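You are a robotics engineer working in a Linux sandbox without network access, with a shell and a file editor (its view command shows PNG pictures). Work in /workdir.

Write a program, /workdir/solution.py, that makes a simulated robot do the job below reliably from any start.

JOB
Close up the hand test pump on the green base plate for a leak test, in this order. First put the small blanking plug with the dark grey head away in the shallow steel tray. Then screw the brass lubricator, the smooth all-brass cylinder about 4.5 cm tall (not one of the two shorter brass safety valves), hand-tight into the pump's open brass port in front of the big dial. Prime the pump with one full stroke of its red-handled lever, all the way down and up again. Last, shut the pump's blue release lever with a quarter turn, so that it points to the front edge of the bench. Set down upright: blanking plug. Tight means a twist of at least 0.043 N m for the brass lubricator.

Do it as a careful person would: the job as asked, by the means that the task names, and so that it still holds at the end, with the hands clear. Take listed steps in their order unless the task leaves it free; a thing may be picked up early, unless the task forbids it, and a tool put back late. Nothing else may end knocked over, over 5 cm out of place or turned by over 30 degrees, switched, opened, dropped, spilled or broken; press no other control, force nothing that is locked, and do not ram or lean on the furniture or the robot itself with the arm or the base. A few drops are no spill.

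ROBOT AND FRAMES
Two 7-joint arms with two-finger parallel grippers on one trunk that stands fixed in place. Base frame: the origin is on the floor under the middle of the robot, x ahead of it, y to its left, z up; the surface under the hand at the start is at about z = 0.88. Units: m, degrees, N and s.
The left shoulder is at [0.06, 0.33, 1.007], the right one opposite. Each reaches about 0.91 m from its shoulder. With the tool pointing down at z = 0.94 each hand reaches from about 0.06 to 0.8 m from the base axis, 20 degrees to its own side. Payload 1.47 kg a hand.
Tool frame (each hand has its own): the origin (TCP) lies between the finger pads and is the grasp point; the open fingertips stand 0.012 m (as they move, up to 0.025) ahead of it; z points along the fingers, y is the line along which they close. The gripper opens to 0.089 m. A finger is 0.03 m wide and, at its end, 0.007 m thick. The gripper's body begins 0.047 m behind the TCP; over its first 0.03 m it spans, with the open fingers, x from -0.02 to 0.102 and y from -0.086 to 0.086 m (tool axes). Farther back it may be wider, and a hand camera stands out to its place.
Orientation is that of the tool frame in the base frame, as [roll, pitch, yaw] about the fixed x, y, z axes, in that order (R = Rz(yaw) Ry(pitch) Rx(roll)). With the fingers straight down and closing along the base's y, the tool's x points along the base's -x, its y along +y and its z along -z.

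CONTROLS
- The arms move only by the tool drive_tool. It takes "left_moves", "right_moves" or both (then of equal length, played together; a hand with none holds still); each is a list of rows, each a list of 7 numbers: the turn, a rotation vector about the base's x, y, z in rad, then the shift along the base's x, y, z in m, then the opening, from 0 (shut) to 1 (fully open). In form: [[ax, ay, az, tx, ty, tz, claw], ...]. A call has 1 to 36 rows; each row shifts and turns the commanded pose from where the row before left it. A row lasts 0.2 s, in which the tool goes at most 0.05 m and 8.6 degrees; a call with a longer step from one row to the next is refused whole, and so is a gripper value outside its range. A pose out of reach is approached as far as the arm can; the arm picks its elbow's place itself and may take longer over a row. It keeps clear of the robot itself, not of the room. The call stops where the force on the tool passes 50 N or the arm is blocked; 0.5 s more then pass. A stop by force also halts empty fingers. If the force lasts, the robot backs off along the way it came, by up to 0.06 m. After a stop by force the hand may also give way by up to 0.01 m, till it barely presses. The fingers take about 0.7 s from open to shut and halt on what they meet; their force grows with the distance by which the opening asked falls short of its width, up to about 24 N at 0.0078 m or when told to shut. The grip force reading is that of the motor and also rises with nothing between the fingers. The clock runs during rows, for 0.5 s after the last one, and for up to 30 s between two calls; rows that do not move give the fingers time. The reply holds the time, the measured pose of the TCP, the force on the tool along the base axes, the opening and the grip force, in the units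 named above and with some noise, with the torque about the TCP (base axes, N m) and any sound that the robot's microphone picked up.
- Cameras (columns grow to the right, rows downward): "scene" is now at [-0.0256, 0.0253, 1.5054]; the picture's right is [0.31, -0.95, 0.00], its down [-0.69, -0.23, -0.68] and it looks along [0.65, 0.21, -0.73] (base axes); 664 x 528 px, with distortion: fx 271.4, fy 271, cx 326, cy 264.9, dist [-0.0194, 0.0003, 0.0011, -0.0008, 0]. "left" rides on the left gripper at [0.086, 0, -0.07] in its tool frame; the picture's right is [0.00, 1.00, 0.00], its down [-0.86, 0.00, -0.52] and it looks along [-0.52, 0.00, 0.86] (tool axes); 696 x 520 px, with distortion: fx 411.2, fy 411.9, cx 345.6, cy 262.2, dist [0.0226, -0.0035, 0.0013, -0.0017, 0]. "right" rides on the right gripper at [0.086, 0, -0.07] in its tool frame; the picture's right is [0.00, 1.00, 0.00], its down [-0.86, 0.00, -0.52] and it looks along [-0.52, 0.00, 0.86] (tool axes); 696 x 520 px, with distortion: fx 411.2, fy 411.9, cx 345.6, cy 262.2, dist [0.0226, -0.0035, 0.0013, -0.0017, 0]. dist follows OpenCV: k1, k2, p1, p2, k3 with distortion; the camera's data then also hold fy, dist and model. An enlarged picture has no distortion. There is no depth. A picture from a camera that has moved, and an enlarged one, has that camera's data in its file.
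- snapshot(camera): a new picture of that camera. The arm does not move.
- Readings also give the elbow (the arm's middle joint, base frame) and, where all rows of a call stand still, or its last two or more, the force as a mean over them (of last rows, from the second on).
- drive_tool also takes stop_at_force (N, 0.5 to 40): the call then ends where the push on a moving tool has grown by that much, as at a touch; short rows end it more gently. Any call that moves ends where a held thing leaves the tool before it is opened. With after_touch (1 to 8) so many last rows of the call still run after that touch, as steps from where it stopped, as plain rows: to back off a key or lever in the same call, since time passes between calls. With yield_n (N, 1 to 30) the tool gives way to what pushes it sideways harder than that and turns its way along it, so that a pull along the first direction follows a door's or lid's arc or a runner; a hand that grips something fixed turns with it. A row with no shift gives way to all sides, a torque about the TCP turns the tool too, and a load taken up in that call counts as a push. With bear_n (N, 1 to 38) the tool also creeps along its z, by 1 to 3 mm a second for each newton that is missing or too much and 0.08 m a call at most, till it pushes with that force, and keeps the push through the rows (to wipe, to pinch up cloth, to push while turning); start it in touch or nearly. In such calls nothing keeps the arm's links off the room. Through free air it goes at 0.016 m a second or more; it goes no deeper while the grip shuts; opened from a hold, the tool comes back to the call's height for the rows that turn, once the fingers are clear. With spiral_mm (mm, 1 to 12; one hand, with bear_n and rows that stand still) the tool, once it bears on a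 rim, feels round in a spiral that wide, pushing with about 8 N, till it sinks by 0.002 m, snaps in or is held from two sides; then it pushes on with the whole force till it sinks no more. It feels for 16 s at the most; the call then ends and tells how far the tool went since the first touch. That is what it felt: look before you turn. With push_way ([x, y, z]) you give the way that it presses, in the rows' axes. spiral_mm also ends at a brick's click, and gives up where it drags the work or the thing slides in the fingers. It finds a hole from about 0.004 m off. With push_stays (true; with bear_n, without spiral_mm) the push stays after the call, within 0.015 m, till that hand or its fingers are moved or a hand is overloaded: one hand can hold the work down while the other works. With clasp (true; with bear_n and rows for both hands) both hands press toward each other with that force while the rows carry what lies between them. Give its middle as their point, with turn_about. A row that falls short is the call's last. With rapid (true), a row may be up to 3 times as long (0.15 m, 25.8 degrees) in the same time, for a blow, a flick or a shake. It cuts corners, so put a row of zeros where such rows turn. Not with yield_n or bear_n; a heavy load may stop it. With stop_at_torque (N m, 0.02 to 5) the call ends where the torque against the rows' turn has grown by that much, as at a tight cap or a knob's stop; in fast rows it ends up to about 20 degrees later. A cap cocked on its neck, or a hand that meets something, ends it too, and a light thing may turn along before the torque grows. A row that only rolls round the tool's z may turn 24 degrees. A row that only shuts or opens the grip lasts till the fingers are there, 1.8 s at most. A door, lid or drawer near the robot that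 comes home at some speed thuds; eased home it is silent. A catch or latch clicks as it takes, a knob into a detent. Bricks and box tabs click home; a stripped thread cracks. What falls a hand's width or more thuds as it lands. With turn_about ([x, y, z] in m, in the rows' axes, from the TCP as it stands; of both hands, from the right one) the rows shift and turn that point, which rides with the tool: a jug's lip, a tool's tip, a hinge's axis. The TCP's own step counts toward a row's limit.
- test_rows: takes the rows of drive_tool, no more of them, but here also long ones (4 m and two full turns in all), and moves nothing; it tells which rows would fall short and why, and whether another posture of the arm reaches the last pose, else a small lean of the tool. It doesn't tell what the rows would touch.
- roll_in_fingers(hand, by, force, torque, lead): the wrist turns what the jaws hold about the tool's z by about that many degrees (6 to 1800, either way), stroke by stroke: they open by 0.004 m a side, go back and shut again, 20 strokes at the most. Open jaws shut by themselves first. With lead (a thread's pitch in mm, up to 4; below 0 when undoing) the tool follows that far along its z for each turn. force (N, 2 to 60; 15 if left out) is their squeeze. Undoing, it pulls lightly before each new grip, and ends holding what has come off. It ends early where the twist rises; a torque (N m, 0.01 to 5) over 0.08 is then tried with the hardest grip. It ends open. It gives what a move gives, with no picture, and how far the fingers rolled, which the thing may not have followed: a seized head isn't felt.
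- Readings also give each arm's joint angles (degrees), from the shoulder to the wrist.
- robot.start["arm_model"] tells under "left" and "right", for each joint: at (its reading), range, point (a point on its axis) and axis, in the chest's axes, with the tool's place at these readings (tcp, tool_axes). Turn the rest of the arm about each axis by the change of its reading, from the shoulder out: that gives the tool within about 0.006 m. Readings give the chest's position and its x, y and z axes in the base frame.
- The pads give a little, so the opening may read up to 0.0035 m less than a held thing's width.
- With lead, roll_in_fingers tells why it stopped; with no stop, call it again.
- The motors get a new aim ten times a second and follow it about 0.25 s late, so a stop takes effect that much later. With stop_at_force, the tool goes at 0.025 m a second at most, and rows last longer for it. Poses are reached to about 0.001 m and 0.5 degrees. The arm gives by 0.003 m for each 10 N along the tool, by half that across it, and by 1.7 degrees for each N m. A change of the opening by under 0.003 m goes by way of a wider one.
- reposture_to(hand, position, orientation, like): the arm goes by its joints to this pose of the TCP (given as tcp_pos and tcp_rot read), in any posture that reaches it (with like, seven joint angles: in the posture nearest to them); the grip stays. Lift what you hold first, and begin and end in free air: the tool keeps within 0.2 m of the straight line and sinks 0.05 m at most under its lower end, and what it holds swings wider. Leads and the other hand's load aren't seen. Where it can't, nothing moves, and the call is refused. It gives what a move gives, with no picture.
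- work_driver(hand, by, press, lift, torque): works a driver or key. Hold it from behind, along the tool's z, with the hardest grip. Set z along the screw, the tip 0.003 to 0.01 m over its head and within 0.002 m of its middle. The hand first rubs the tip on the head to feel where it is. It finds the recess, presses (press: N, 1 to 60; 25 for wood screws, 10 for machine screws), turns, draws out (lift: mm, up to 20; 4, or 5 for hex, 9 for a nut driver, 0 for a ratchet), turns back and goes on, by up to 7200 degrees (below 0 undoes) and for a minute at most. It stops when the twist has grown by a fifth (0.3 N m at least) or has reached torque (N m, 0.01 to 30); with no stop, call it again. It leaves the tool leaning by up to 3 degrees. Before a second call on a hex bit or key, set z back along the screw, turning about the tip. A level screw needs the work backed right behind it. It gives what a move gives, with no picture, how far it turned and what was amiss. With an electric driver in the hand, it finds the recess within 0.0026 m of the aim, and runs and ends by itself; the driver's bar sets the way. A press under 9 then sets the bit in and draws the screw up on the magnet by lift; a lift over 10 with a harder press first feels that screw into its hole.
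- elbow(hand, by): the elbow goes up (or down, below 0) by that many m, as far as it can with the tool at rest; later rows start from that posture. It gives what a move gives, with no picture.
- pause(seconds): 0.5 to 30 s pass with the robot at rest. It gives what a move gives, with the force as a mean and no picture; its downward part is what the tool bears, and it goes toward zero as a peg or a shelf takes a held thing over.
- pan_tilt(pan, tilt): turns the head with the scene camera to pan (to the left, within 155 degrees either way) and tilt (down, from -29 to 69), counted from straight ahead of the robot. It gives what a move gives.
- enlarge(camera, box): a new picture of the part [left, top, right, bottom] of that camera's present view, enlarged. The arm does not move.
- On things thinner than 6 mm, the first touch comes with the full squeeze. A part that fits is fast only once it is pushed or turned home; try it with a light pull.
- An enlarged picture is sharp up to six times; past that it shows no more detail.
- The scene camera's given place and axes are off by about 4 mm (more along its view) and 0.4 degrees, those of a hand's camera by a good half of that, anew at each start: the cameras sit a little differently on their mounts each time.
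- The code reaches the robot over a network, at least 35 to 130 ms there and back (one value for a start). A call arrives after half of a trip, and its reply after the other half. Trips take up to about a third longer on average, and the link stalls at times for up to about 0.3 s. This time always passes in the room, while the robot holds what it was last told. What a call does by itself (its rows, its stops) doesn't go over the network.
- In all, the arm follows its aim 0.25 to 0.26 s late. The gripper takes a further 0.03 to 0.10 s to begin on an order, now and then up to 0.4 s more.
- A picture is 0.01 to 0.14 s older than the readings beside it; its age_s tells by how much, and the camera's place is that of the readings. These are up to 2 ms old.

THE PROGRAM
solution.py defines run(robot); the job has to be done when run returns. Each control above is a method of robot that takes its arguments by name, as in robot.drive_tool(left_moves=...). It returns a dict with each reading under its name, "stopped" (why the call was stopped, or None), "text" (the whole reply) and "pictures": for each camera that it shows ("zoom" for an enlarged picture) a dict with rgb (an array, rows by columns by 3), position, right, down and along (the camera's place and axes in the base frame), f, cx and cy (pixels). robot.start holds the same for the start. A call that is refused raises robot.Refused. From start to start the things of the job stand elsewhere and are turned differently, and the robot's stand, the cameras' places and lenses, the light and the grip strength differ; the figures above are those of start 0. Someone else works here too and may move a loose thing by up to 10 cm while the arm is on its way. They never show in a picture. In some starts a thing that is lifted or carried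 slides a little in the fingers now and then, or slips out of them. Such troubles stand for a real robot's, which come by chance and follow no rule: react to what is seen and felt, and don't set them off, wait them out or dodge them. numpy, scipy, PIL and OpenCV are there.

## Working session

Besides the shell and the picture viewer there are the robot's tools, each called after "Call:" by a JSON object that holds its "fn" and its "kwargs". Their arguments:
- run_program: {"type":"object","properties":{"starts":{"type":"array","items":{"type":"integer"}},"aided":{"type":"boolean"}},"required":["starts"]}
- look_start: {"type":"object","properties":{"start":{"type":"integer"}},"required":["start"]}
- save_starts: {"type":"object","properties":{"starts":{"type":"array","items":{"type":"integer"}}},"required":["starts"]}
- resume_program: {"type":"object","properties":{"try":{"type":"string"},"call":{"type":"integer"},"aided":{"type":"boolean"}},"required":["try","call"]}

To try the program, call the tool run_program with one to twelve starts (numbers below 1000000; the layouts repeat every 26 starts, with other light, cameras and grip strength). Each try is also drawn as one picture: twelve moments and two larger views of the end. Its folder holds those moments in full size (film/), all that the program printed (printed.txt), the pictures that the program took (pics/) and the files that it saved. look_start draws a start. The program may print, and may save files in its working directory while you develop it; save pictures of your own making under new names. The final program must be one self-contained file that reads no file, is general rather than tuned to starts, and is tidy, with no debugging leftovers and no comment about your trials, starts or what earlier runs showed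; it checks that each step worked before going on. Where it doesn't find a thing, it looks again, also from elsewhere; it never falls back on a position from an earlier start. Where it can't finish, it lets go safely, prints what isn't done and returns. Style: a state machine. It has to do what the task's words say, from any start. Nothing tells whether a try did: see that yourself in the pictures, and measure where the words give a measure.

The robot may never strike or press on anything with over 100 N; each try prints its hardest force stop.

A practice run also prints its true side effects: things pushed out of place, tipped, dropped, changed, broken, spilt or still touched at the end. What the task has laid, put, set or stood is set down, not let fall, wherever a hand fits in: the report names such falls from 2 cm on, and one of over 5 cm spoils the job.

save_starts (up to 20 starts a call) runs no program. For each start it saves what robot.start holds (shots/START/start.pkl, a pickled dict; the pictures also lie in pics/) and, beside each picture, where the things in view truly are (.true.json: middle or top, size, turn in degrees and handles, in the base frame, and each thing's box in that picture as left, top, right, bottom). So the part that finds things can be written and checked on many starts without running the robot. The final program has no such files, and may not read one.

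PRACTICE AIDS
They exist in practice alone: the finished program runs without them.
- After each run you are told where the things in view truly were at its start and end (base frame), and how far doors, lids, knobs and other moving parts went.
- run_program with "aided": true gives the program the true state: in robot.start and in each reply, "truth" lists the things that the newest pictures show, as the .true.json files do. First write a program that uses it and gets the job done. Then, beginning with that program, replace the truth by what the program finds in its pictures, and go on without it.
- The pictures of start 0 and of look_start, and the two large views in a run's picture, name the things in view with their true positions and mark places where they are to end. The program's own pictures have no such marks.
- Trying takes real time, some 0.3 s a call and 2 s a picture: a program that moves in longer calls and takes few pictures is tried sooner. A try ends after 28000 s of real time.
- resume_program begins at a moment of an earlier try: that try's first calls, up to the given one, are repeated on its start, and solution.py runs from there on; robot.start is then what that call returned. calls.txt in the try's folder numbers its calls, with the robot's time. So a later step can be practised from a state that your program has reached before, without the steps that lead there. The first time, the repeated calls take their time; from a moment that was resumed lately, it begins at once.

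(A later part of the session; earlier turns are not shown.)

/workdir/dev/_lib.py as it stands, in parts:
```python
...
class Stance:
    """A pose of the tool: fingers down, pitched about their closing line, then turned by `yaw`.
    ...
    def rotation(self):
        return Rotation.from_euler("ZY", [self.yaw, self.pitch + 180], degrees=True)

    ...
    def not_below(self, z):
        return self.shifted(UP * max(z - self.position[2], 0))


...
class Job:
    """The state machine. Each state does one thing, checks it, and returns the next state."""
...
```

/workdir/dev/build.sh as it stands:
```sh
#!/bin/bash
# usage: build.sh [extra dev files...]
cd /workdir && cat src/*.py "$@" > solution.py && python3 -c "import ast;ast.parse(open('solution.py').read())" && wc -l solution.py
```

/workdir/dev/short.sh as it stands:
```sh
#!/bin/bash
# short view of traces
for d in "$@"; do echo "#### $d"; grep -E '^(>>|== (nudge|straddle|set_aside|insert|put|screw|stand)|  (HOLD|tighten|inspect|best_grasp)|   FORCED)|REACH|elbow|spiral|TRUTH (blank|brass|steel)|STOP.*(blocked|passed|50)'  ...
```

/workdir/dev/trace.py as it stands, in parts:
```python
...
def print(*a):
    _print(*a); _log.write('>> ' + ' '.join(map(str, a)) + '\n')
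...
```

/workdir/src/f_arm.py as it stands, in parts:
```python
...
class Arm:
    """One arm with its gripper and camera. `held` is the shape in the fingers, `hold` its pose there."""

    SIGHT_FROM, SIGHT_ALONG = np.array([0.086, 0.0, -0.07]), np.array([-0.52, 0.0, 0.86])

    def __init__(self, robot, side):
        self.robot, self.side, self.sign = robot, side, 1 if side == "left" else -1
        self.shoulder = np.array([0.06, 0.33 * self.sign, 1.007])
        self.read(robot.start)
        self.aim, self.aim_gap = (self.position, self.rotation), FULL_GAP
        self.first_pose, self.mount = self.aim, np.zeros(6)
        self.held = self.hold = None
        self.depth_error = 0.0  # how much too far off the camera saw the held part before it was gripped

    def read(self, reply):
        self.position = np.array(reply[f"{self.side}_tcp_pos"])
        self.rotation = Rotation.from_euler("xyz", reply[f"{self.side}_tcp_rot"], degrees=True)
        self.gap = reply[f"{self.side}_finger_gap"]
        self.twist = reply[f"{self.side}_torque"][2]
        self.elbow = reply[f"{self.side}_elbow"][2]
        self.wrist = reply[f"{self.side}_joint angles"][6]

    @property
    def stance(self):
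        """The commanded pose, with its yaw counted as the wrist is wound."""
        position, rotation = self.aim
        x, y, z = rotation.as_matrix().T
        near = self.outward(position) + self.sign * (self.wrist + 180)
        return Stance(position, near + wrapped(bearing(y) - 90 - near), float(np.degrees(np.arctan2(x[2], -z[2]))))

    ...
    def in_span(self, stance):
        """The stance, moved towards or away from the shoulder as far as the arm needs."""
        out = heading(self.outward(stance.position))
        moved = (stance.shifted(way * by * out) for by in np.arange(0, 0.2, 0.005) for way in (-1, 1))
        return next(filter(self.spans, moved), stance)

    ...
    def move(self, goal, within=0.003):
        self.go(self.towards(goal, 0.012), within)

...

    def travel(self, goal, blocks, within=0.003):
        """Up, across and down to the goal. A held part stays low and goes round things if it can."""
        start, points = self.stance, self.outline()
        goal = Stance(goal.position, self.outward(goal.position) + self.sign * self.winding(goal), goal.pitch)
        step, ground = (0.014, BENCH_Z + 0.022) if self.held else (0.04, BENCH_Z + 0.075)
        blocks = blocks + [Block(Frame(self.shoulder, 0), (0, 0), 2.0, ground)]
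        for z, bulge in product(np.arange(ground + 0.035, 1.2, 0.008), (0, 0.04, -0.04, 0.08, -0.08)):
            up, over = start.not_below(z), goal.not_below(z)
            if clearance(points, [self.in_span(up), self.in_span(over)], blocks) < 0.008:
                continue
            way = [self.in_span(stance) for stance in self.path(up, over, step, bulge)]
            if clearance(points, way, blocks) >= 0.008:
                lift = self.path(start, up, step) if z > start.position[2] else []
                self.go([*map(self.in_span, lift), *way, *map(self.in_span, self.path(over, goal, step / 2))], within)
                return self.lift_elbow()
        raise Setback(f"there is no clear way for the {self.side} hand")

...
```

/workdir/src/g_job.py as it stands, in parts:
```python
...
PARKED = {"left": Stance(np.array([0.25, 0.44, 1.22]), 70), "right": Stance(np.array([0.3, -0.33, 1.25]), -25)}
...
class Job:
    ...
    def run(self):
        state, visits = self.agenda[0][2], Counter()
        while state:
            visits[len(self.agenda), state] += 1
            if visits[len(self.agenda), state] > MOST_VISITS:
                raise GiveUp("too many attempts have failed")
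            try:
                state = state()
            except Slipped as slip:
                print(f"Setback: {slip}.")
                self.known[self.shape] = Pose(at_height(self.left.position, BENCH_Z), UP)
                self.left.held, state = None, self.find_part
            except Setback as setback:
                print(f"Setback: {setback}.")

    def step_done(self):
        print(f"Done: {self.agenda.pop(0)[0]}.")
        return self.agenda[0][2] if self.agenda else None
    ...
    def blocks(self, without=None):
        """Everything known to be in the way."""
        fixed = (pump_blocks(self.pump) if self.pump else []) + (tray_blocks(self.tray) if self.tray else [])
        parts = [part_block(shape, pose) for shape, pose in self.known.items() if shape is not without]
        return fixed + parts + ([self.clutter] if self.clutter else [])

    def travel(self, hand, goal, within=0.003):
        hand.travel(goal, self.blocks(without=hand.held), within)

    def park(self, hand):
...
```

```bash
cd /workdir; python3 - <<'E'
import re
p='src/f_arm.py'; s=open(p).read()
s=s.replace('''        self.wrist = reply[f"{self.side}_joint angles"][6]
''','''        self.joints = reply[f"{self.side}_joint angles"]
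''')
s=s.replace("self.sign * (self.wrist + 180)","self.sign * (self.joints[6] + 180)")
s=s.replace('''    SIGHT_FROM, SIGHT_ALONG = np.array([0.086, 0.0, -0.07]), np.array([-0.52, 0.0, 0.86])
''','''    SIGHT_FROM, SIGHT_ALONG = np.array([0.086, 0.0, -0.07]), np.array([-0.52, 0.0, 0.86])
    EASY_POSTURE = [10, -40, 0, 105, 0, 115, -120]
''')
s=s.replace('''    def travel(self, goal, blocks, within=0.003):''','''    def untwist(self, rest):
        """If the upper arm has wound itself round, go to a resting stance in an easy posture."""
        if abs(self.joints[2]) < 65 or self.held:
            return
        with suppress(Setback, self.robot.Refused):
            self.move(self.in_span(self.stance.not_below(rest.position[2] - 0.05)), within=0.01)
            self.read(self.robot.reposture_to(
                hand=self.side, position=rest.position.tolist(), like=self.EASY_POSTURE,
                orientation=rest.rotation.as_euler("xyz", degrees=True).tolist()))
            self.aim = self.position, self.rotation

    def travel(self, goal, blocks, within=0.003):''')
open(p,'w').write(s)
p='src/g_job.py'; s=open(p).read()
s=s.replace('''        hand.travel(goal, self.blocks(without=hand.held), within)
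''','''        hand.untwist(PARKED[hand.side])
        hand.travel(goal, self.blocks(without=hand.held), within)
''')
s=s.replace('''                print(f"Setback: {setback}.")

''','''                print(f"Setback: {setback}.")
                state = self.set_aside if self.left.held else state

''')
open(p,'w').write(s)
E
grep -n "wrist" src/f_arm.py; cat dev/sweep.py; for d in runs/012_*; do grep -oE ' l n.*J\[[^]]*\]' $d/trace.txt | grep -oE 'J\[[^]]*\]' | awk -F, '{print $3}' | sort -n | sed -n '1p;$p' | tr '\n' ' '; echo; done
```

```text
40:        """The commanded pose, with its yaw counted as the wrist is wound."""
62:        """How far the wrist is wound from its stop, where the camera faces the shoulder."""

# ======================= development: sweep of close views
def _sweep(self):
    hand = self.left
    self.misses = int(_time.time()) % 3
    for x, y in lattice(np.arange(0.40, 0.82, 0.07), np.arange(-0.14, 0.8, 0.07)):
        p = np.array([x, y, 0.898])
        img, seen, _ = self.scene.top_view(at_height(p, BENCH_Z), 0.035, 0.004)
        if bench_like(img).mean() > 0.85 or not self.in_reach(p[None])[0]: continue
        try:
            if self.face(p, 0.18): hand.zoom(p, 0.05)
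        except Setback as e: print(e)
    self.misses = 0
    self.travel(hand, Stance(np.array([0.23, 0.36, 1.0]), 50))
    self.travel(hand, Stance(np.array([0.25, 0.31, 0.97]), 46, -35))
    for k in range(2):
        o = self.robot.elbow(hand='left', by=0.3); print(o['text'][:900])
        self.travel(hand, Stance(np.array([0.32, 0.25, 0.99]), 25, 55))
    self.travel(hand, Stance(np.array([0.7, 0.3, 1.1]), 25))
    o = self.robot.drive_tool(left_moves=[[0,0,0,0.03,0,0,1]]*6); print(o['text'][:1200], list(o))
    o = self.robot.drive_tool(left_moves=[[0,0,0,-0.03,0,0,1]]*6); print(o['left_tcp_pos'])
    hand.read(o); hand.aim = hand.position, hand.rotation
    self.agenda.clear()
Job.find_part = _sweep
 -22  9 
 -25  9 
 -23  14 
 -19  12 
```

```bash
cd /workdir; cat > dev/contort.py <<'E'

# ======================= development: wind the arm round
def _contort(self):
    hand = self.left
    self.travel(hand, Stance(np.array([0.23, 0.36, 1.0]), 50))
    self.travel(hand, Stance(np.array([0.25, 0.31, 0.97]), 46, -35))
    self.travel(hand, Stance(np.array([0.32, 0.25, 0.99]), 25, 55))
    self.travel(hand, Stance(np.array([0.7, 0.3, 1.1]), 25))
    self.travel(hand, Stance(np.array([0.3, 0.3, 1.0]), 25))
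    self.agenda.clear()
Job.calibrate = _contort
E
dev/build.sh dev/trace.py dev/contort.py
```

```text
1657 solution.py
```

Call:
{"fn": "run_program", "kwargs": {"starts": [2], "aided": true}}

```text
start 2: the program ran to its end; ended at 36 s after 16 calls; force stops 0; side effects: none; picture: runs/016_start2/film.png
truly, at the start (base frame, m): blanking plug middle [0.242, 0.4, 0.895], turned 144.0 degrees; steel parts tray top [0.584, 0.233, 0.883], turned 44.0 degrees; test port middle [0.595, 0.015, 0.898], turned -90.0 degrees; pump lever middle [0.584, -0.08, 1.033], turned to -0.0 degrees (shut 0.0, open 30.0); release lever middle [0.585, -0.181, 0.929], turned to 90.0 degrees (shut 0.0, open 90.0); rubber stamp middle [0.37, -0.111, 0.919], turned -80.0 degrees; pen middle [0.3, 0.009, 0.885], turned -85.0 degrees; index card middle [0.385, 0.024, 0.88], turned -87.0 degrees; brass lubricator middle [0.4, 0.139, 0.902], turned -90.0 degrees
truly, at the end (base frame, m): blanking plug middle [0.242, 0.4, 0.895], turned 144.0 degrees; steel parts tray top [0.584, 0.233, 0.883], turned 44.0 degrees; test port middle [0.595, 0.015, 0.898], turned -90.0 degrees; pump lever middle [0.584, -0.08, 1.033], turned to -0.0 degrees (shut 0.0, open 30.0); release lever middle [0.585, -0.181, 0.929], turned to 90.0 degrees (shut 0.0, open 90.0); polishing mop middle [0.48, -0.44, 0.985], turned to 0.0 degrees (shut 0.0, open 360.0); polisher switch middle [0.412, -0.433, 0.908], turned to 0.0 degrees (shut 0.0, open 50.0); ink pad middle [0.29, -0.475, 0.888], turned -90.0 degrees; rubber stamp middle [0.37, -0.111, 0.919], turned -80.0 degrees; union nut on the gauge pipe middle [0.484, 0.494, 0.886], turned -89.0 degrees; union nut on the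 bent pipe middle [0.525, 0.436, 0.885], turned -90.0 degrees; pressure gauge middle [0.552, 0.483, 0.89], turned -89.0 degrees; thick copper pipe middle [0.544, 0.505, 0.887], turned -90.0 degrees
truly, parts that move: pump lever turns from 0 (shut) to 30 (open) degrees: -0 at the start, -0 to -0 on the way, -0 at the end; release lever turns from 0 (shut) to 90 (open) degrees: 90 at the start, 90 to 90 on the way, 90 at the end; polishing mop turns from 0 (shut) to 360 (open) degrees: 0 at the start, 0 to 0 on the way, 0 at the end; polisher switch turns from 0 (shut) to 50 (open) degrees: 0 at the start, 0 to 0 on the way, 0 at the end; valve lever turns from 0 (shut) to 60 (open) degrees: -0 at the start, -0 to -0 on the way, -0 at the end
calls 16 t 35.6
```

```bash
cd /workdir; grep -E '#[0-9]+ |>>' runs/016_start2/trace.txt | sed -E 's/ g0\.[0-9]+ F\[[^]]*\]//; s/^ +//' | cut -c1-190; dev/build.sh dev/trace.py
```

```text
#1 r n8  p[0.2986, -0.3314, 1.25] r[-180.0, 0.0, 154.9] J[32, -35, -15, 97, -10, 117, -140] el1.27   
#2 l n11  p[0.248, 0.4393, 1.2199] r[-179.9, 0.0, -109.9] J[18, -45, -19, 107, -15, 116, -113] el1.25   
#3 pan_tilt {'pan': 15, 'tilt': 55} 
#4 snapshot {'camera': 'scene'} 
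#5 enlarge {'camera': 'scene', 'box': [100, 188, 327, 368]} 
#6 enlarge {'camera': 'scene', 'box': [233, 176, 451, 349]} 
#7 l n7  p[0.2285, 0.3597, 0.9983] r[-180.0, -0.1, -130.0] J[21, -71, -18, 156, -17, 94, -116] el1.15   
#8 elbow {'hand': 'left', 'by': 0.2} ([-0.187, 0.354, 1.1665], [0.2286, 0.3597, 0.9986], None)
#9 l n7  p[0.2502, 0.311, 0.9698] r[-179.9, 35.0, -133.9] J[16, -86, 28, 173, -5, 78, -112] el1.07   
#10 elbow {'hand': 'left', 'by': 0.2} ([-0.1171, 0.5362, 1.1279], [0.2504, 0.3111, 0.9698], None)
#11 l n15  p[0.3199, 0.2502, 0.9893] r[179.7, -54.9, -154.7] J[97, -39, -86, 121, 2, 104, -128] el1.24   
#12 l n15  p[0.319, 0.2503, 1.1691] r[179.7, -54.8, -154.6] J[96, -35, -75, 97, 14, 126, -115] el1.25   
#13 reposture_to {'hand': 'left', 'position': [0.25, 0.44, 1.22], 'like': [10, -40, 0, 105, 0, 115, -120], 'orientation': [-180.0, 0.0, -110.00000000000001]} 
#14 l n16  p[0.6701, 0.3005, 1.1] r[179.6, 0.2, -154.8] J[10, 34, -14, 48, 7, 98, -155] el1.22   
#15 l n11  p[0.2992, 0.3004, 0.9997] r[179.6, 0.3, -154.7] J[17, -49, -7, 150, -6, 79, -141] el1.24   
#16 l n8  p[0.2479, 0.4393, 1.2206] r[179.9, 0.3, -109.7] J[-1, -42, -13, 107, -9, 114, -124] el1.26   
1646 solution.py
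```

Call:
{"fn": "run_program", "kwargs": {"starts": [1,3,6,9,10,11], "aided": true}}

```text
start 1: the program ran to its end; ended at 357 s after 178 calls; force stops 0; side effects: none; picture: runs/017_start1/film.png
truly, at the start (base frame, m): blanking plug middle [0.449, 0.241, 0.895], turned -25.0 degrees; steel parts tray top [0.758, 0.233, 0.883], turned 12.0 degrees; test port middle [0.595, 0.015, 0.898], turned -90.0 degrees; pump lever middle [0.584, -0.08, 1.033], turned to -0.0 degrees (shut 0.0, open 30.0); release lever middle [0.585, -0.181, 0.929], turned to 90.0 degrees (shut 0.0, open 90.0); rubber stamp middle [0.465, -0.2, 0.919], turned -80.0 degrees; pen middle [0.395, -0.08, 0.885], turned -85.0 degrees; polishing mop middle [0.48, -0.44, 0.985], turned to 0.0 degrees (shut 0.0, open 360.0); brass lubricator middle [0.495, 0.05, 0.902], turned -90.0 degrees; index card middle [0.48, -0.065, 0.88], turned -87.0 degrees; polisher switch middle [0.412, -0.433, 0.908], turned to 0.0 degrees (shut 0.0, open 50.0)
truly, at the end (base frame, m): blanking plug middle [0.757, 0.232, 0.899], turned -20.0 degrees; steel parts tray top [0.758, 0.233, 0.883], turned 12.0 degrees; test port middle [0.595, 0.015, 0.898], turned -90.0 degrees; pump lever middle [0.584, -0.08, 1.033], turned to -0.0 degrees (shut 0.0, open 30.0); release lever middle [0.559, -0.155, 0.929], turned to -0.0 degrees (shut 0.0, open 90.0); polishing mop middle [0.48, -0.44, 0.985], turned to 0.0 degrees (shut 0.0, open 360.0); polisher switch middle [0.412, -0.433, 0.908], turned to 0.0 degrees (shut 0.0, open 50.0); ink pad middle [0.29, -0.475, 0.888], turned -90.0 degrees; rubber stamp middle [0.465, -0.2, 0.919], turned -80.0 degrees; pressure gauge middle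 [0.552, 0.483, 0.89], turned -89.0 degrees; thick copper pipe middle [0.544, 0.505, 0.887], turned -90.0 degrees
truly, parts that move: pump lever turns from 0 (shut) to 30 (open) degrees: -0 at the start, -0 to 29.8 on the way, -0 at the end; release lever turns from 0 (shut) to 90 (open) degrees: 90 at the start, -0 to 90 on the way, -0 at the end; polishing mop turns from 0 (shut) to 360 (open) degrees: 0 at the start, 0 to 0 on the way, 0 at the end; polisher switch turns from 0 (shut) to 50 (open) degrees: 0 at the start, 0 to 0 on the way, 0 at the end; valve adjuster turns from -180 (shut) to 180 (open) degrees: -0 at the start, -0 to -0 on the way, -0 at the end; valve lever turns from 0 (shut) to 60 (open) degrees: -0 at the start, -0 to -0 on the way, -0 at the end; gauge needle turns from 0 (shut) to 272 (open) degrees: -0 at the start, -0 to 0.7 on the way, -0 at the end; pump ram slides from -1 (shut) to 20 (open) mm: 0 at the start, 0 to 18.2 on the way, 0 at the end
Done: blanking plug stood in the tray.
Done: lubricator screwed in hand-tight.
Done: pump primed with one full stroke.
Done: release lever shut.
Done: blanking plug seen in the tray at the end.
calls 178 t 357.0

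start 3: the program ran to its end; ended at 353 s after 190 calls; force stops 0; side effects: none; picture: runs/017_start3/film.png
truly, at the start (base frame, m): blanking plug middle [0.182, 0.433, 0.895], turned 52.0 degrees; steel parts tray top [0.48, 0.174, 0.883], turned -124.0 degrees; test port middle [0.545, 0.015, 0.898], turned -90.0 degrees; pump lever middle [0.534, -0.08, 1.033], turned to -0.0 degrees (shut 0.0, open 30.0); release lever middle [0.535, -0.181, 0.929], turned to 90.0 degrees (shut 0.0, open 90.0); rubber stamp middle [0.32, -0.083, 0.919], turned -80.0 degrees; brass lubricator middle [0.35, 0.167, 0.902], turned -90.0 degrees; pen middle [0.25, 0.037, 0.885], turned -85.0 degrees; index card middle [0.335, 0.052, 0.88], turned -87.0 degrees
truly, at the end (base frame, m): blanking plug middle [0.48, 0.175, 0.899], turned -9.0 degrees; steel parts tray top [0.48, 0.174, 0.883], turned -124.0 degrees; test port middle [0.545, 0.015, 0.898], turned -90.0 degrees; pump lever middle [0.534, -0.08, 1.033], turned to -0.0 degrees (shut 0.0, open 30.0); release lever middle [0.509, -0.155, 0.929], turned to -0.0 degrees (shut 0.0, open 90.0); polishing mop middle [0.43, -0.44, 0.985], turned to 0.0 degrees (shut 0.0, open 360.0); polisher switch middle [0.362, -0.433, 0.908], turned to 0.0 degrees (shut 0.0, open 50.0); ink pad middle [0.24, -0.475, 0.888], turned -90.0 degrees; union nut on the bent pipe middle [0.475, 0.436, 0.885], turned -90.0 degrees; pressure gauge middle [0.502, 0.483, 0.89], turned -89.0 degrees; thick copper pipe middle [0.494, 0.505, 0.887], turned -90.0 degrees; rubber stamp middle [0.32, -0.083, 0.919], turned -80.0 degrees; bent copper pipe middle [0.51, 0.417, 0.887], turned -90.0 degrees; thin copper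 pipe middle [0.52, 0.499, 0.882], turned -90.0 degrees
truly, parts that move: pump lever turns from 0 (shut) to 30 (open) degrees: -0 at the start, -0 to 30 on the way, -0 at the end; release lever turns from 0 (shut) to 90 (open) degrees: 90 at the start, -0 to 90 on the way, -0 at the end; polishing mop turns from 0 (shut) to 360 (open) degrees: 0 at the start, 0 to 0 on the way, 0 at the end; polisher switch turns from 0 (shut) to 50 (open) degrees: 0 at the start, 0 to 0 on the way, 0 at the end; valve adjuster turns from -180 (shut) to 180 (open) degrees: -0 at the start, -0 to -0 on the way, -0 at the end; valve lever turns from 0 (shut) to 60 (open) degrees: -0 at the start, -0 to -0 on the way, -0 at the end; gauge needle turns from 0 (shut) to 272 (open) degrees: -0 at the start, -0 to 0.8 on the way, -0 at the end; pump ram slides from -1 (shut) to 20 (open) mm: 0 at the start, 0 to 18.3 on the way, 0 at the end
Done: blanking plug stood in the tray.
Done: lubricator screwed in hand-tight.
Done: pump primed with one full stroke.
Done: release lever shut.
Done: blanking plug seen in the tray at the end.
calls 190 t 352.8

start 6: the program ran to its end; ended at 368 s after 210 calls; force stops 0; side effects: none; picture: runs/017_start6/film.png
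truly, at the start (base frame, m): blanking plug middle [0.394, 0.108, 0.895], turned 61.0 degrees; steel parts tray top [0.272, 0.251, 0.883], turned -20.0 degrees; test port middle [0.545, 0.015, 0.898], turned -90.0 degrees; pump lever middle [0.534, -0.08, 1.033], turned to -0.0 degrees (shut 0.0, open 30.0); release lever middle [0.535, -0.181, 0.929], turned to 90.0 degrees (shut 0.0, open 90.0); brass lubricator middle [0.35, 0.096, 0.902], turned -90.0 degrees; rubber stamp middle [0.32, -0.154, 0.919], turned -80.0 degrees; index card middle [0.335, -0.019, 0.88], turned -87.0 degrees; pen middle [0.25, -0.034, 0.885], turned -85.0 degrees; steel parts tray middle [0.272, 0.251, 0.891], turned 70.0 degrees; gauge needle middle [0.64, 0.023, 0.984], turned to -0.0 degrees (shut 0.0, open 272.0)
truly, at the end (base frame, m): blanking plug middle [0.272, 0.252, 0.899], turned 74.0 degrees; steel parts tray top [0.272, 0.251, 0.883], turned -20.0 degrees; test port middle [0.545, 0.015, 0.898], turned -90.0 degrees; pump lever middle [0.534, -0.08, 1.033], turned to -0.0 degrees (shut 0.0, open 30.0); release lever middle [0.509, -0.155, 0.929], turned to -0.0 degrees (shut 0.0, open 90.0); polishing mop middle [0.43, -0.44, 0.985], turned to 0.0 degrees (shut 0.0, open 360.0); polisher switch middle [0.362, -0.433, 0.908], turned to 0.0 degrees (shut 0.0, open 50.0); union nut on the gauge pipe middle [0.434, 0.494, 0.886], turned -89.0 degrees; steel parts tray middle [0.272, 0.251, 0.891], turned 70.0 degrees; rubber stamp middle [0.32, -0.154, 0.919], turned -80.0 degrees; ink pad middle [0.24, -0.475, 0.888], turned -90.0 degrees; union nut on the bent pipe middle [0.475, 0.436, 0.885], turned -90.0 degrees; pressure gauge middle [0.502, 0.483, 0.89], turned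 -89.0 degrees; thick copper pipe middle [0.494, 0.505, 0.887], turned -90.0 degrees; bent copper pipe middle [0.51, 0.417, 0.887], turned -90.0 degrees; thin copper pipe middle [0.52, 0.499, 0.882], turned -90.0 degrees
truly, parts that move: pump lever turns from 0 (shut) to 30 (open) degrees: -0 at the start, -0 to 29.7 on the way, -0 at the end; release lever turns from 0 (shut) to 90 (open) degrees: 90 at the start, -0 to 90 on the way, -0 at the end; gauge needle turns from 0 (shut) to 272 (open) degrees: -0 at the start, -0 to -0 on the way, -0 at the end; polishing mop turns from 0 (shut) to 360 (open) degrees: 0 at the start, 0 to 0 on the way, 0 at the end; polisher switch turns from 0 (shut) to 50 (open) degrees: 0 at the start, 0 to 0 on the way, 0 at the end; valve lever turns from 0 (shut) to 60 (open) degrees: -0 at the start, -0 to -0 on the way, -0 at the end; pump ram slides from -1 (shut) to 20 (open) mm: 0 at the start, 0 to 18.1 on the way, 0 at the end
Done: blanking plug stood in the tray.
Done: lubricator screwed in hand-tight.
Done: pump primed with one full stroke.
Done: release lever shut.
Done: blanking plug seen in the tray at the end.
calls 210 t 368.0

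start 9: the program ran to its end; ended at 358 s after 187 calls; force stops 0; side effects: none; picture: runs/017_start9/film.png
truly, at the start (base frame, m): blanking plug middle [0.302, 0.267, 0.895], turned 119.0 degrees; steel parts tray top [0.72, 0.201, 0.883], turned 39.0 degrees; test port middle [0.595, 0.015, 0.898], turned -90.0 degrees; pump lever middle [0.584, -0.08, 1.033], turned to -0.0 degrees (shut 0.0, open 30.0); release lever middle [0.585, -0.181, 0.929], turned to 90.0 degrees (shut 0.0, open 90.0); rubber stamp middle [0.431, -0.2, 0.919], turned -80.0 degrees; polishing mop middle [0.48, -0.44, 0.985], turned to 0.0 degrees (shut 0.0, open 360.0); pen middle [0.361, -0.08, 0.885], turned -85.0 degrees; index card middle [0.446, -0.065, 0.88], turned -87.0 degrees; polisher switch middle [0.412, -0.433, 0.908], turned to 0.0 degrees (shut 0.0, open 50.0); brass lubricator middle [0.461, 0.05, 0.902], turned -90.0 degrees
truly, at the end (base frame, m): blanking plug middle [0.72, 0.2, 0.899], turned 122.0 degrees; steel parts tray top [0.72, 0.201, 0.883], turned 39.0 degrees; test port middle [0.595, 0.015, 0.898], turned -90.0 degrees; pump lever middle [0.584, -0.08, 1.033], turned to -0.0 degrees (shut 0.0, open 30.0); release lever middle [0.559, -0.155, 0.929], turned to -0.0 degrees (shut 0.0, open 90.0); polishing mop middle [0.48, -0.44, 0.985], turned to 0.0 degrees (shut 0.0, open 360.0); polisher switch middle [0.412, -0.433, 0.908], turned to 0.0 degrees (shut 0.0, open 50.0); rubber stamp middle [0.431, -0.2, 0.919], turned -80.0 degrees; ink pad middle [0.29, -0.475, 0.888], turned -90.0 degrees; pressure gauge middle [0.552, 0.483, 0.89], turned -89.0 degrees; thick copper pipe middle [0.544, 0.505, 0.887], turned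 -90.0 degrees; pen middle [0.361, -0.08, 0.885], turned -85.0 degrees
truly, parts that move: pump lever turns from 0 (shut) to 30 (open) degrees: -0 at the start, -0 to 29.8 on the way, -0 at the end; release lever turns from 0 (shut) to 90 (open) degrees: 90 at the start, -0 to 90 on the way, -0 at the end; polishing mop turns from 0 (shut) to 360 (open) degrees: 0 at the start, 0 to 0 on the way, 0 at the end; polisher switch turns from 0 (shut) to 50 (open) degrees: 0 at the start, 0 to 0 on the way, 0 at the end; valve lever turns from 0 (shut) to 60 (open) degrees: -0 at the start, -0 to -0 on the way, -0 at the end; pump ram slides from -1 (shut) to 20 (open) mm: 0 at the start, 0 to 18.2 on the way, 0 at the end; gauge needle turns from 0 (shut) to 272 (open) degrees: -0 at the start, -0 to 0.8 on the way, 0 at the end; blowdown spindle turns from 0 (shut) to 720 (open) degrees: 0 at the start, 0 to 0 on the way, 0 at the end
Done: blanking plug stood in the tray.
Done: lubricator screwed in hand-tight.
Done: pump primed with one full stroke.
Done: release lever shut.
Done: blanking plug seen in the tray at the end.
calls 187 t 358.3

start 10: the program ran to its end; ended at 344 s after 176 calls; force stops 0; side effects: none; picture: runs/017_start10/film.png
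truly, at the start (base frame, m): blanking plug middle [0.16, 0.085, 0.895], turned -11.0 degrees; steel parts tray top [0.548, 0.147, 0.883], turned 81.0 degrees; test port middle [0.545, 0.015, 0.898], turned -90.0 degrees; pump lever middle [0.534, -0.08, 1.033], turned to -0.0 degrees (shut 0.0, open 30.0); release lever middle [0.535, -0.181, 0.929], turned to 90.0 degrees (shut 0.0, open 90.0); brass lubricator middle [0.279, 0.05, 0.902], turned -90.0 degrees; rubber stamp middle [0.249, -0.2, 0.919], turned -80.0 degrees; index card middle [0.264, -0.065, 0.88], turned -87.0 degrees; pen middle [0.179, -0.08, 0.885], turned -85.0 degrees; gauge needle middle [0.64, 0.023, 0.984], turned to -0.0 degrees (shut 0.0, open 272.0)
truly, at the end (base frame, m): blanking plug middle [0.569, 0.124, 0.899], turned 34.0 degrees; steel parts tray top [0.548, 0.147, 0.883], turned 81.0 degrees; test port middle [0.545, 0.015, 0.898], turned -90.0 degrees; pump lever middle [0.534, -0.08, 1.033], turned to -0.0 degrees (shut 0.0, open 30.0); release lever middle [0.509, -0.155, 0.929], turned to -0.0 degrees (shut 0.0, open 90.0); polishing mop middle [0.43, -0.44, 0.985], turned to 0.0 degrees (shut 0.0, open 360.0); polisher switch middle [0.362, -0.433, 0.908], turned to 0.0 degrees (shut 0.0, open 50.0); rubber stamp middle [0.249, -0.2, 0.919], turned -80.0 degrees; ink pad middle [0.24, -0.475, 0.888], turned -90.0 degrees; pressure gauge middle [0.502, 0.483, 0.89], turned -89.0 degrees; thick copper pipe middle [0.494, 0.505, 0.887], turned -90.0 degrees; bent copper pipe middle [0.51, 0.417, 0.887], turned -90.0 degrees; thin copper pipe middle [0.52, 0.499, 0.882], turned -90.0 degrees
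truly, parts that move: pump lever turns from 0 (shut) to 30 (open) degrees: -0 at the start, -0 to 29.9 on the way, -0 at the end; release lever turns from 0 (shut) to 90 (open) degrees: 90 at the start, -0 to 90 on the way, -0 at the end; gauge needle turns from 0 (shut) to 272 (open) degrees: -0 at the start, -0 to 0.8 on the way, 0 at the end; polishing mop turns from 0 (shut) to 360 (open) degrees: 0 at the start, 0 to 0 on the way, 0 at the end; polisher switch turns from 0 (shut) to 50 (open) degrees: 0 at the start, 0 to 0 on the way, 0 at the end; valve adjuster turns from -180 (shut) to 180 (open) degrees: -0 at the start, -0 to -0 on the way, -0 at the end; valve lever turns from 0 (shut) to 60 (open) degrees: -0 at the start, -0 to -0 on the way, -0 at the end; pump ram slides from -1 (shut) to 20 (open) mm: 0 at the start, 0 to 18.3 on the way, 0 at the end
Done: blanking plug stood in the tray.
Done: lubricator screwed in hand-tight.
Done: pump primed with one full stroke.
Done: release lever shut.
Done: blanking plug seen in the tray at the end.
calls 176 t 344.0

start 11: the program ran to its end; ended at 437 s after 216 calls; force stops 0; side effects: none; picture: runs/017_start11/film.png
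truly, at the start (base frame, m): blanking plug middle [0.258, 0.16, 0.895], turned 92.0 degrees; steel parts tray top [0.7, 0.191, 0.883], turned 0.0 degrees; test port middle [0.545, 0.015, 0.898], turned -90.0 degrees; pump lever middle [0.534, -0.08, 1.033], turned to -0.0 degrees (shut 0.0, open 30.0); release lever middle [0.535, -0.181, 0.929], turned to 90.0 degrees (shut 0.0, open 90.0); rubber stamp middle [0.392, -0.2, 0.919], turned -80.0 degrees; brass lubricator middle [0.422, 0.05, 0.902], turned -90.0 degrees; polishing mop middle [0.43, -0.44, 0.985], turned to 0.0 degrees (shut 0.0, open 360.0); pen middle [0.322, -0.08, 0.885], turned -85.0 degrees; index card middle [0.407, -0.065, 0.88], turned -87.0 degrees; polisher switch middle [0.362, -0.433, 0.908], turned to 0.0 degrees (shut 0.0, open 50.0); pump ram middle [0.645, -0.08, 0.96], slid to 0.0 (shut -0.001, open 0.02); gauge needle middle [0.64, 0.023, 0.984], turned to -0.0 degrees (shut 0.0, open 272.0)
truly, at the end (base frame, m): blanking plug middle [0.7, 0.191, 0.899], turned 120.0 degrees; steel parts tray top [0.7, 0.191, 0.883], turned 0.0 degrees; test port middle [0.545, 0.015, 0.898], turned -90.0 degrees; pump lever middle [0.534, -0.08, 1.033], turned to -0.0 degrees (shut 0.0, open 30.0); release lever middle [0.509, -0.155, 0.929], turned to -0.0 degrees (shut 0.0, open 90.0); polishing mop middle [0.43, -0.44, 0.985], turned to 0.0 degrees (shut 0.0, open 360.0); polisher switch middle [0.362, -0.433, 0.908], turned to 0.0 degrees (shut 0.0, open 50.0); rubber stamp middle [0.392, -0.2, 0.919], turned -80.0 degrees; ink pad middle [0.24, -0.475, 0.888], turned -90.0 degrees; pressure gauge middle [0.502, 0.483, 0.89], turned -89.0 degrees; thick copper pipe middle [0.494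, 0.505, 0.887], turned -90.0 degrees; bent copper pipe middle [0.51, 0.417, 0.887], turned -90.0 degrees; thin copper pipe middle [0.52, 0.499, 0.882], turned -90.0 degrees; pen middle [0.322, -0.08, 0.885], turned -85.0 degrees
truly, parts that move: pump lever turns from 0 (shut) to 30 (open) degrees: -0 at the start, -0 to 29.6 on the way, -0 at the end; release lever turns from 0 (shut) to 90 (open) degrees: 90 at the start, -0 to 90 on the way, -0 at the end; polishing mop turns from 0 (shut) to 360 (open) degrees: 0 at the start, 0 to 0 on the way, 0 at the end; polisher switch turns from 0 (shut) to 50 (open) degrees: 0 at the start, 0 to 0 on the way, 0 at the end; pump ram slides from -1 (shut) to 20 (open) mm: 0 at the start, 0 to 18.1 on the way, 0 at the end; gauge needle turns from 0 (shut) to 272 (open) degrees: -0 at the start, -0 to 0.8 on the way, 0 at the end; valve adjuster turns from -180 (shut) to 180 (open) degrees: -0 at the start, -0 to -0 on the way, -0 at the end; valve lever turns from 0 (shut) to 60 (open) degrees: -0 at the start, -0 to -0 on the way, -0 at the end
Done: blanking plug stood in the tray.
Setback: the lubricator did not go into the port.
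Done: lubricator screwed in hand-tight.
Done: pump primed with one full stroke.
Done: release lever shut.
Done: blanking plug seen in the tray at the end.
calls 216 t 437.3
```

```bash
cd /workdir; dev/short.sh runs/017_start11; awk '/== insert/{c++} c==1' runs/017_start11/trace.txt | head -50 | cut -c1-260
```

```text
#### runs/017_start11
TRUTH plug ([0.258, 0.16, 0.895], 0
TRUTH lub ([0.422, 0.05, 0.902], 0
TRUTH steel parts tray ([0.7, 0.191, 0.891], 0
inspect -> Pose([0.2582, 0.1605, 0.88] t0 h0 s0.82)
best_grasp -> Grasp(St([0.2582, 0.1605, 0.92] y4 p0.0) w0.022 rank 0.0)
== put_in_tray  call 28 t 50
TRUTH plug ([0.65, 0.168, 0.929], 0
TRUTH plug ([0.7, 0.189, 0.928], 0
HOLD blank slid [-0.5, -0.3, -0.2] lean -0.1->-0.1 s0.78 tilt 0.1 | truth err [1.1, 0.8, 0.5] tilt 0
TRUTH plug ([0.699, 0.191, 0.905], 0
TRUTH plug ([0.7, 0.191, 0.9], 0
inspect -> Pose([0.7012, 0.1918, 0.883] t0 h0 s0.75)
>> Done: plug stood in the tray.
inspect -> Pose([0.4228, 0.0504, 0.88] t0 h0 s0.76)
best_grasp -> Grasp(St([0.4228, 0.0504, 0.922] y7 p0.0) w0.024 rank 0.0)
== insert  call 53 t 98
TRUTH lub ([0.545, 0.016, 0.941], 0
HOLD lubri slid [-0.9, 0.2, 0.3] lean 0.3->0.6 s0.62 tilt 0.1 | truth err [1.5, 0.4, 0.3] tilt 0
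TRUTH lub ([0.544, 0.015, 0.936], 0
TRUTH lub ([0.543, 0.015, 0.93], 1
#60 l n3 {'bear_n': 5, 'spiral_mm': 6, 'push_way': [0, 0, -1]} p[0.5513, 0.0184, 0.9499] r[180.0, -0.8, -175.0] g0.0237 F[0.5, 1.9, 4.3] J[31, 23, 2, 
TRUTH lub ([0.55, 0.018, 0.93], 1
>> Setback: the lubricator did not go into the port.
TRUTH lub ([0.55, 0.017, 0.943], 1
== set_aside  call 61 t 129
TRUTH lub ([0.484, 0.184, 0.93], 0
HOLD lubri slid [0.3, -0.1, 0.1] lean 0.6->-0.0 s0.70 tilt 0.7 | truth err [0.9, 0.9, 0.1] tilt 0
TRUTH lub ([0.484, 0.184, 0.932], 0
TRUTH lub ([0.484, 0.184, 0.909], 0
TRUTH lub ([0.484, 0.183, 0.903], 0
inspect -> Pose([0.4847, 0.1847, 0.88] t0 h0 s0.73)
best_grasp -> Grasp(St([0.4847, 0.1847, 0.922] y26 p0.0) w0.024 rank 0.0)
TRUTH lub ([0.484, 0.185, 0.903], 0
== insert  call 81 t 164
TRUTH lub ([0.543, 0.015, 0.941], 0
HOLD lubri slid [-0.3, 1.0, 0.2] lean -0.2->0.0 s0.61 tilt 0.3 | truth err [1.4, 0.8, 0.4] tilt 0
TRUTH lub ([0.543, 0.015, 0.936], 0
TRUTH lub ([0.544, 0.015, 0.93], 1
#87 l n3 {'bear_n': 5, 'spiral_mm': 6, 'push_way': [0, 0, -1]} p[0.546, 0.0149, 0.9449] r[179.8, -0.4, -174.7] g0.0237 F[0.1, -0.2, -0.4] J[30, 22, 4,
TRUTH lub ([0.545, 0.015, 0.925], 0
== screw  call 88 t 182
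TRUTH lub ([0.545, 0.015, 0.923], 0
tighten -> True
inspect -> Pose([0.5454, 0.0149, 0.9015] t0 h0 s0.73)
>> Done: lubricator screwed in hand-tight.
>> Done: pump primed with one full stroke.
>> Done: release lever shut.
inspect -> Pose([0.7012, 0.1917, 0.883] t0 h0 s0.75)
>> Done: plug seen in the tray at the end.
== stand_down  call 215 t 431
== insert  call 53 t 98
      #54 l n14  p[0.5462, 0.0161, 0.9608] r[179.9, -0.5, -175.0] g0.0237 F[-0.7, 0.6, -0.2] J[32, 22, 0, 89, 0, 69, -142] el1.26   
    TRUTH brass lubricator ([0.545, 0.016, 0.941], 0, None)
    #55 enlarge {'camera': 'left', 'box': [196, 247, 475, 455]} 
  refine -> Pose([0.5465, 0.0163, 0.9186] t0 h157 s0.62)
  refine -> Pose([0.5465, 0.0163, 0.9185] t0 h155 s0.62)
  refine -> Pose([0.5471, 0.017, 0.922] t8 h-170 s0.59)
  refine -> Pose([0.5462, 0.0158, 0.9292] t18 h179 s0.51)
  HOLD lubri slid [-0.9, 0.2, 0.3] lean 0.3->0.6 s0.62 tilt 0.1 | truth err [1.5, 0.4, 0.3] tilt 0
      #56 l n1  p[0.5453, 0.0154, 0.9554] r[179.9, -0.5, -175.0] g0.0237 F[0.4, 0.8, -1.1] J[32, 22, 0, 90, 0, 68, -142] el1.26   
    TRUTH brass lubricator ([0.544, 0.015, 0.936], 0, None)
      #57 l n1  p[0.5452, 0.0156, 0.9555] r[179.9, -0.5, -175.0] g0.0237 F[-0.2, 0.7, -1.2] J[32, 22, 0, 90, 0, 68, -142] el1.26   
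      #58 l n1  p[0.5444, 0.0158, 0.956] r[-180.0, -1.0, -175.0] g0.0237 F[0.4, -0.4, -0.8] J[32, 22, 0, 90, 0, 69, -142] el1.26   
      #59 l n16 {'stop_at_force': 3} p[0.5439, 0.0148, 0.9498] r[-180.0, -1.0, -175.0] g0.0237 F[-0.3, -0.4, 0.3] J[32, 22, 1, 91, 0, 68, -142] el1.26 STOP stopped in row 12 (left hand): the force on the tool changed by as much as   
    TRUTH brass lubricator ([0.543, 0.015, 0.93], 1, None)
      #60 l n3 {'bear_n': 5, 'spiral_mm': 6, 'push_way': [0, 0, -1]} p[0.5513, 0.0184, 0.9499] r[180.0, -0.8, -175.0] g0.0237 F[0.5, 1.9, 4.3] J[31, 23, 2, 90, 0, 68, -142] el1.26   
    TRUTH brass lubricator ([0.55, 0.018, 0.93], 1, None)
>> Setback: the lubricator did not go into the port.
      #61 l n2  p[0.5512, 0.0171, 0.9629] r[-179.9, -0.9, -175.0] g0.0237 F[-0.2, -0.1, -0.8] J[31, 23, 2, 88, 0, 70, -142] el1.26   
    TRUTH brass lubricator ([0.55, 0.017, 0.943], 1, None)
== set_aside  call 61 t 129
  free_spot -> [0.485, 0.185, 0.88]
  aside_stance -> St([0.4849, 0.1847, 0.9223] y26 p0.6)
      #62 l n15  p[0.485, 0.1849, 0.9497] r[-179.9, -0.7, -153.8] g0.0237 F[-0.1, 0.2, -0.2] J[23, -2, -4, 123, 0, 60, -135] el1.30   
    TRUTH brass lubricator ([0.484, 0.184, 0.93], 0, None)
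    #63 enlarge {'camera': 'left', 'box': [198, 249, 474, 456]} 
  refine -> Pose([0.4846, 0.1847, 0.9073] t1 h43 s0.70)
  refine -> Pose([0.4846, 0.1847, 0.9074] t1 h43 s0.70)
  refine -> Pose([0.4885, 0.1864, 0.9099] t10 h-158 s0.59)
  refine -> Pose([0.4846, 0.1847, 0.9073] t1 h35 s0.70)
  HOLD lubri slid [0.3, -0.1, 0.1] lean 0.6->-0.0 s0.70 tilt 0.7 | truth err [0.9, 0.9, 0.1] tilt 0
  aside_stance -> St([0.4849, 0.1848, 0.9224] y26 p-0.0)
      #64 l n1  p[0.4851, 0.1844, 0.9496] r[-179.8, -0.1, -153.9] g0.0237 F[0.1, 0.4, -0.8] J[23, -3, -4, 123, 0, 60, -135] el1.30   
      #65 l n1  p[0.4849, 0.1843, 0.9515] r[-179.8, -0.2, -153.9] g0.0237 F[0.6, 0.4, -0.8] J[23, -3, -4, 123, 0, 60, -135] el1.30   
    TRUTH brass lubricator ([0.484, 0.184, 0.932], 0, None)
      #66 l n8 {'stop_at_force': 2.5} p[0.4849, 0.1843, 0.9291] r[-179.8, -0.2, -153.9] g0.0237 F[-0.1, 0.2, -0.6] J[23, -1, -4, 125, 0, 56, -135] el1.30   
    TRUTH brass lubricator ([0.484, 0.184, 0.909], 0, None)
      #67 l n20 {'stop_at_force': 2.5} p[0.4851, 0.184, 0.922] r[-179.8, -0.2, -153.9] g0.0237 F[0.6, -0.8, 0.1] J[22, -1, -4, 126, 0, 55, -135] el1.30 STOP stopped in row 11 (left hand): the force on the tool changed by as much as   
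    TRUTH brass lubricator ([0.484, 0.183, 0.903], 0, None)
      #68 l n5  p[0.4847, 0.1847, 0.922] r[-179.8, -0.2, -153.9] g0.0398 F[-0.2, -0.1, 0.7] J[22, -1, -4, 126, 0, 55, -135] el1.30   
      #69 l n5  p[0.4849, 0.1849, 0.9717] r[179.7, -0.1, -153.9] g0.0398 F[0.1, -0.5, 0.2] J[22, -4, -3, 120, 0, 64, -135] el1.31   
== locate_port  call 69 t 145
  find_pump -> Frame([0.5468, 0.0187, 0.908] y-0.0 s0.43)
      #70 l n7  p[0.5062, 0.0146, 1.0459] r[179.8, 0.0, -174.9] g0.0398 F[0.4, -0.4, -0.1] J[30, 14, 6, 87, -2, 80, -139] el1.28   
    #71 enlarge {'camera': 'left', 'box': [247, 188, 432, 326]} 
  refine -> Pose([0.5449, 0.0152, 0.902] t0 h0 s0.88)
== find_part  call 71 t 148
      #72 l n6  p[0.4772, 0.1806, 0.9863] r[179.9, 0.2, -154.1] g0.0398 F[0.0, 0.4, -0.6] J[21, -6, -1, 120, 0, 66, -134] el1.30   
      #73 l n1  p[0.478, 0.1806, 0.986] r[179.8, 0.2, -153.8] g0.0885 F[-0.2, 0.4, 1.3] J[21, -6, -1, 120, 0, 66, -134] el1.30   
    #74 enlarge {'camera': 'left', 'box': [224, 169, 451, 339]} 
```

```bash
cd /workdir; grep -h -E 'HOLD|tighten' runs/017_*/trace.txt | cut -c1-150
```

```text
  HOLD blank slid [-0.3, 0.1, 0.1] lean -12.1->-11.9 s0.68 tilt 0.8 | truth err [1.4, -0.1, 0.5] tilt 0
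  HOLD lubri slid [-0.1, 0.2, 0.6] lean 0.0->0.4 s0.66 tilt 0.5 | truth err [1.0, 0.2, -0.2] tilt 0
  tighten -> True
  HOLD blank slid [0.2, 0.1, 0.4] lean 0.1->0.6 s0.80 tilt 0.6 | truth err [0.4, -0.0, -0.5] tilt 0
  HOLD lubri slid [-0.5, 0.3, 0.9] lean 0.1->0.2 s0.66 tilt 0.0 | truth err [1.0, 0.4, -0.9] tilt 0
  tighten -> True
  HOLD blank slid [-0.5, -0.3, -0.2] lean -0.1->-0.1 s0.78 tilt 0.1 | truth err [1.1, 0.8, 0.5] tilt 0
  HOLD lubri slid [-0.9, 0.2, 0.3] lean 0.3->0.6 s0.62 tilt 0.1 | truth err [1.5, 0.4, 0.3] tilt 0
  HOLD lubri slid [0.3, -0.1, 0.1] lean 0.6->-0.0 s0.70 tilt 0.7 | truth err [0.9, 0.9, 0.1] tilt 0
  HOLD lubri slid [-0.3, 1.0, 0.2] lean -0.2->0.0 s0.61 tilt 0.3 | truth err [1.4, 0.8, 0.4] tilt 0
  tighten -> True
  HOLD blank slid [0.1, 0.7, 0.3] lean 0.1->0.5 s0.77 tilt 0.4 | truth err [0.1, -0.1, -0.1] tilt 0
  HOLD lubri slid [-0.5, -0.3, 0.7] lean -0.2->-0.4 s0.70 tilt 0.2 | truth err [1.0, -0.1, -0.9] tilt 0
  tighten -> True
  HOLD blank slid [-0.7, -0.5, -0.2] lean 0.3->0.6 s0.78 tilt 0.7 | truth err [0.1, 0.0, 0.8] tilt 0
  HOLD lubri slid [-0.6, -0.4, 0.0] lean 0.3->0.4 s0.63 tilt 0.1 | truth err [0.9, 0.5, 0.3] tilt 0
  tighten -> True
  HOLD blank slid [-0.3, 0.1, 0.5] lean 0.2->0.8 s0.77 tilt 0.4 | truth err [0.0, 0.3, 0.1] tilt 0
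  HOLD lubri slid [-1.7, 0.4, 0.9] lean -0.3->-1.5 s0.72 tilt 1.5 | truth err [0.2, 0.6, -0.6] tilt 0
  tighten -> True
```

```bash
cd /workdir; cat > dev/t_bias.py <<'E'
import re,glob,numpy as np,ast
rows={'lub':[], 'plug':[], 'port':[], 'lubport':[]}
for f in sorted(glob.glob('runs/01[1237]_*/trace.txt')):
    truth={}; state=''; port=None
    for l in open(f):
        m=re.search(r'TRUTH (blanking plug|brass lubricator) \((\[.*?\]), (\w+)',l)
        if m: truth[m[1]]=(np.array(ast.literal_eval(m[2])),m[3])
        if l.startswith('=='): state=l.split()[1]
        m=re.search(r'(inspect|refine) -> Pose\((\[.*?\]) t(\d+)',l)
        if m and m[1]=='refine' and state=='locate_port':
            p=np.array(ast.literal_eval(m[2])); t=np.array([round((p[0]-.545)/.05)*.05+.545, round((p[1]-.015)/.05)*.05+.015]); rows['port'].append((p[:2]-t)*1000)
        if m and m[1]=='inspect' and m[3]=='0':
            p=np.array(ast.literal_eval(m[2]))
            for k,n in (('lub','brass lubricator'),('plug','blanking plug')):
                if n in truth and np.hypot(*(truth[n][0]-p)[:2])<0.004:
                    rows['lubport' if k=='lub' and p[2]>0.895 else k].append((p-truth[n][0])[:2]*1000)
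for k,v in rows.items():
    v=np.array(v); print(k,len(v),v.mean(0).round(2),v.std(0).round(2)); print(v.round(1).tolist())
E
python3 dev/t_bias.py; grep -c spiral runs/01[127]_*/trace.txt
```

```text
lub 24 [0.4  0.16] [0.5  0.39]
[[0.8, -0.3], [0.0, 0.3], [0.2, 0.2], [-0.3, -0.1], [0.1, -0.1], [0.0, -0.1], [0.4, 0.1], [0.6, 0.2], [0.6, 0.1], [1.7, 0.6], [0.9, 0.4], [0.2, 0.5], [0.9, 0.0], [0.5, -0.2], [0.9, 0.0], [-0.1, 0.1], [-0.3, 0.0], [0.6, 0.0], [0.2, -0.1], [0.8, 0.4], [0.7, 1.7], [0.3, 0.1], [0.5, -0.1], [-0.7, 0.2]]
plug 50 [0.47 0.31] [0.64 0.52]
[[0.1, -0.4], [0.3, 0.0], [-0.2, -0.4], [0.3, 0.0], [2.8, 0.8], [2.5, 1.0], [0.2, 0.0], [1.2, 0.5], [1.2, 1.1], [0.1, -0.3], [-0.8, -0.5], [0.2, 0.2], [0.5, 0.4], [0.1, 0.7], [0.8, 0.7], [0.9, 0.8], [-0.3, 0.2], [0.8, 0.8], [0.5, 0.7], [0.0, -0.4], [-0.2, -0.1], [0.5, 0.2], [1.0, 0.1], [0.8, 0.2], [0.1, -0.2], [0.1, -0.7], [0.5, 0.6], [0.3, -0.3], [-0.1, -0.1], [-0.2, -0.4], [-0.5, 0.4], [0.5, 0.9], [0.9, -0.2], [0.7, 0.7], [1.1, 1.1], [0.3, -0.4], [1.1, -0.3], [0.4, 0.0], [0.2, 0.5], [1.2, 0.8], [1.2, 0.7], [0.1, 0.0], [0.5, 0.8], [0.7, 0.7], [0.0, 0.2], [0.4, 1.2], [0.2, 1.1], [-0.2, 0.3], [0.1, 0.9], [0.5, 1.0]]
port 18 [0.19 0.07] [0.38 0.25]
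[[-0.1, 0.0], [0.9, 0.3], [0.8, 0.1], [0.3, 0.0], [-0.1, 0.5], [0.1, 0.0], [-0.0, -0.3], [0.5, 0.1], [0.2, -0.3], [0.3, 0.2], [-0.0, -0.4], [0.9, 0.1], [0.5, -0.2], [-0.1, 0.5], [-0.1, 0.2], [-0.3, 0.0], [-0.3, 0.3], [-0.1, 0.2]]
lubport 6 [0.23 0.13] [0.25 0.48]
[[0.0, -0.6], [0.4, -0.2], [0.4, -0.1], [-0.2, 0.3], [0.5, 0.7], [0.3, 0.7]]
runs/011_start0/trace.txt:2
runs/012_start1/trace.txt:0
runs/012_start10/trace.txt:1
runs/012_start3/trace.txt:1
runs/012_start6/trace.txt:0
runs/017_start1/trace.txt:0
runs/017_start10/trace.txt:0
runs/017_start11/trace.txt:2
runs/017_start3/trace.txt:1
runs/017_start6/trace.txt:1
runs/017_start9/trace.txt:0
```

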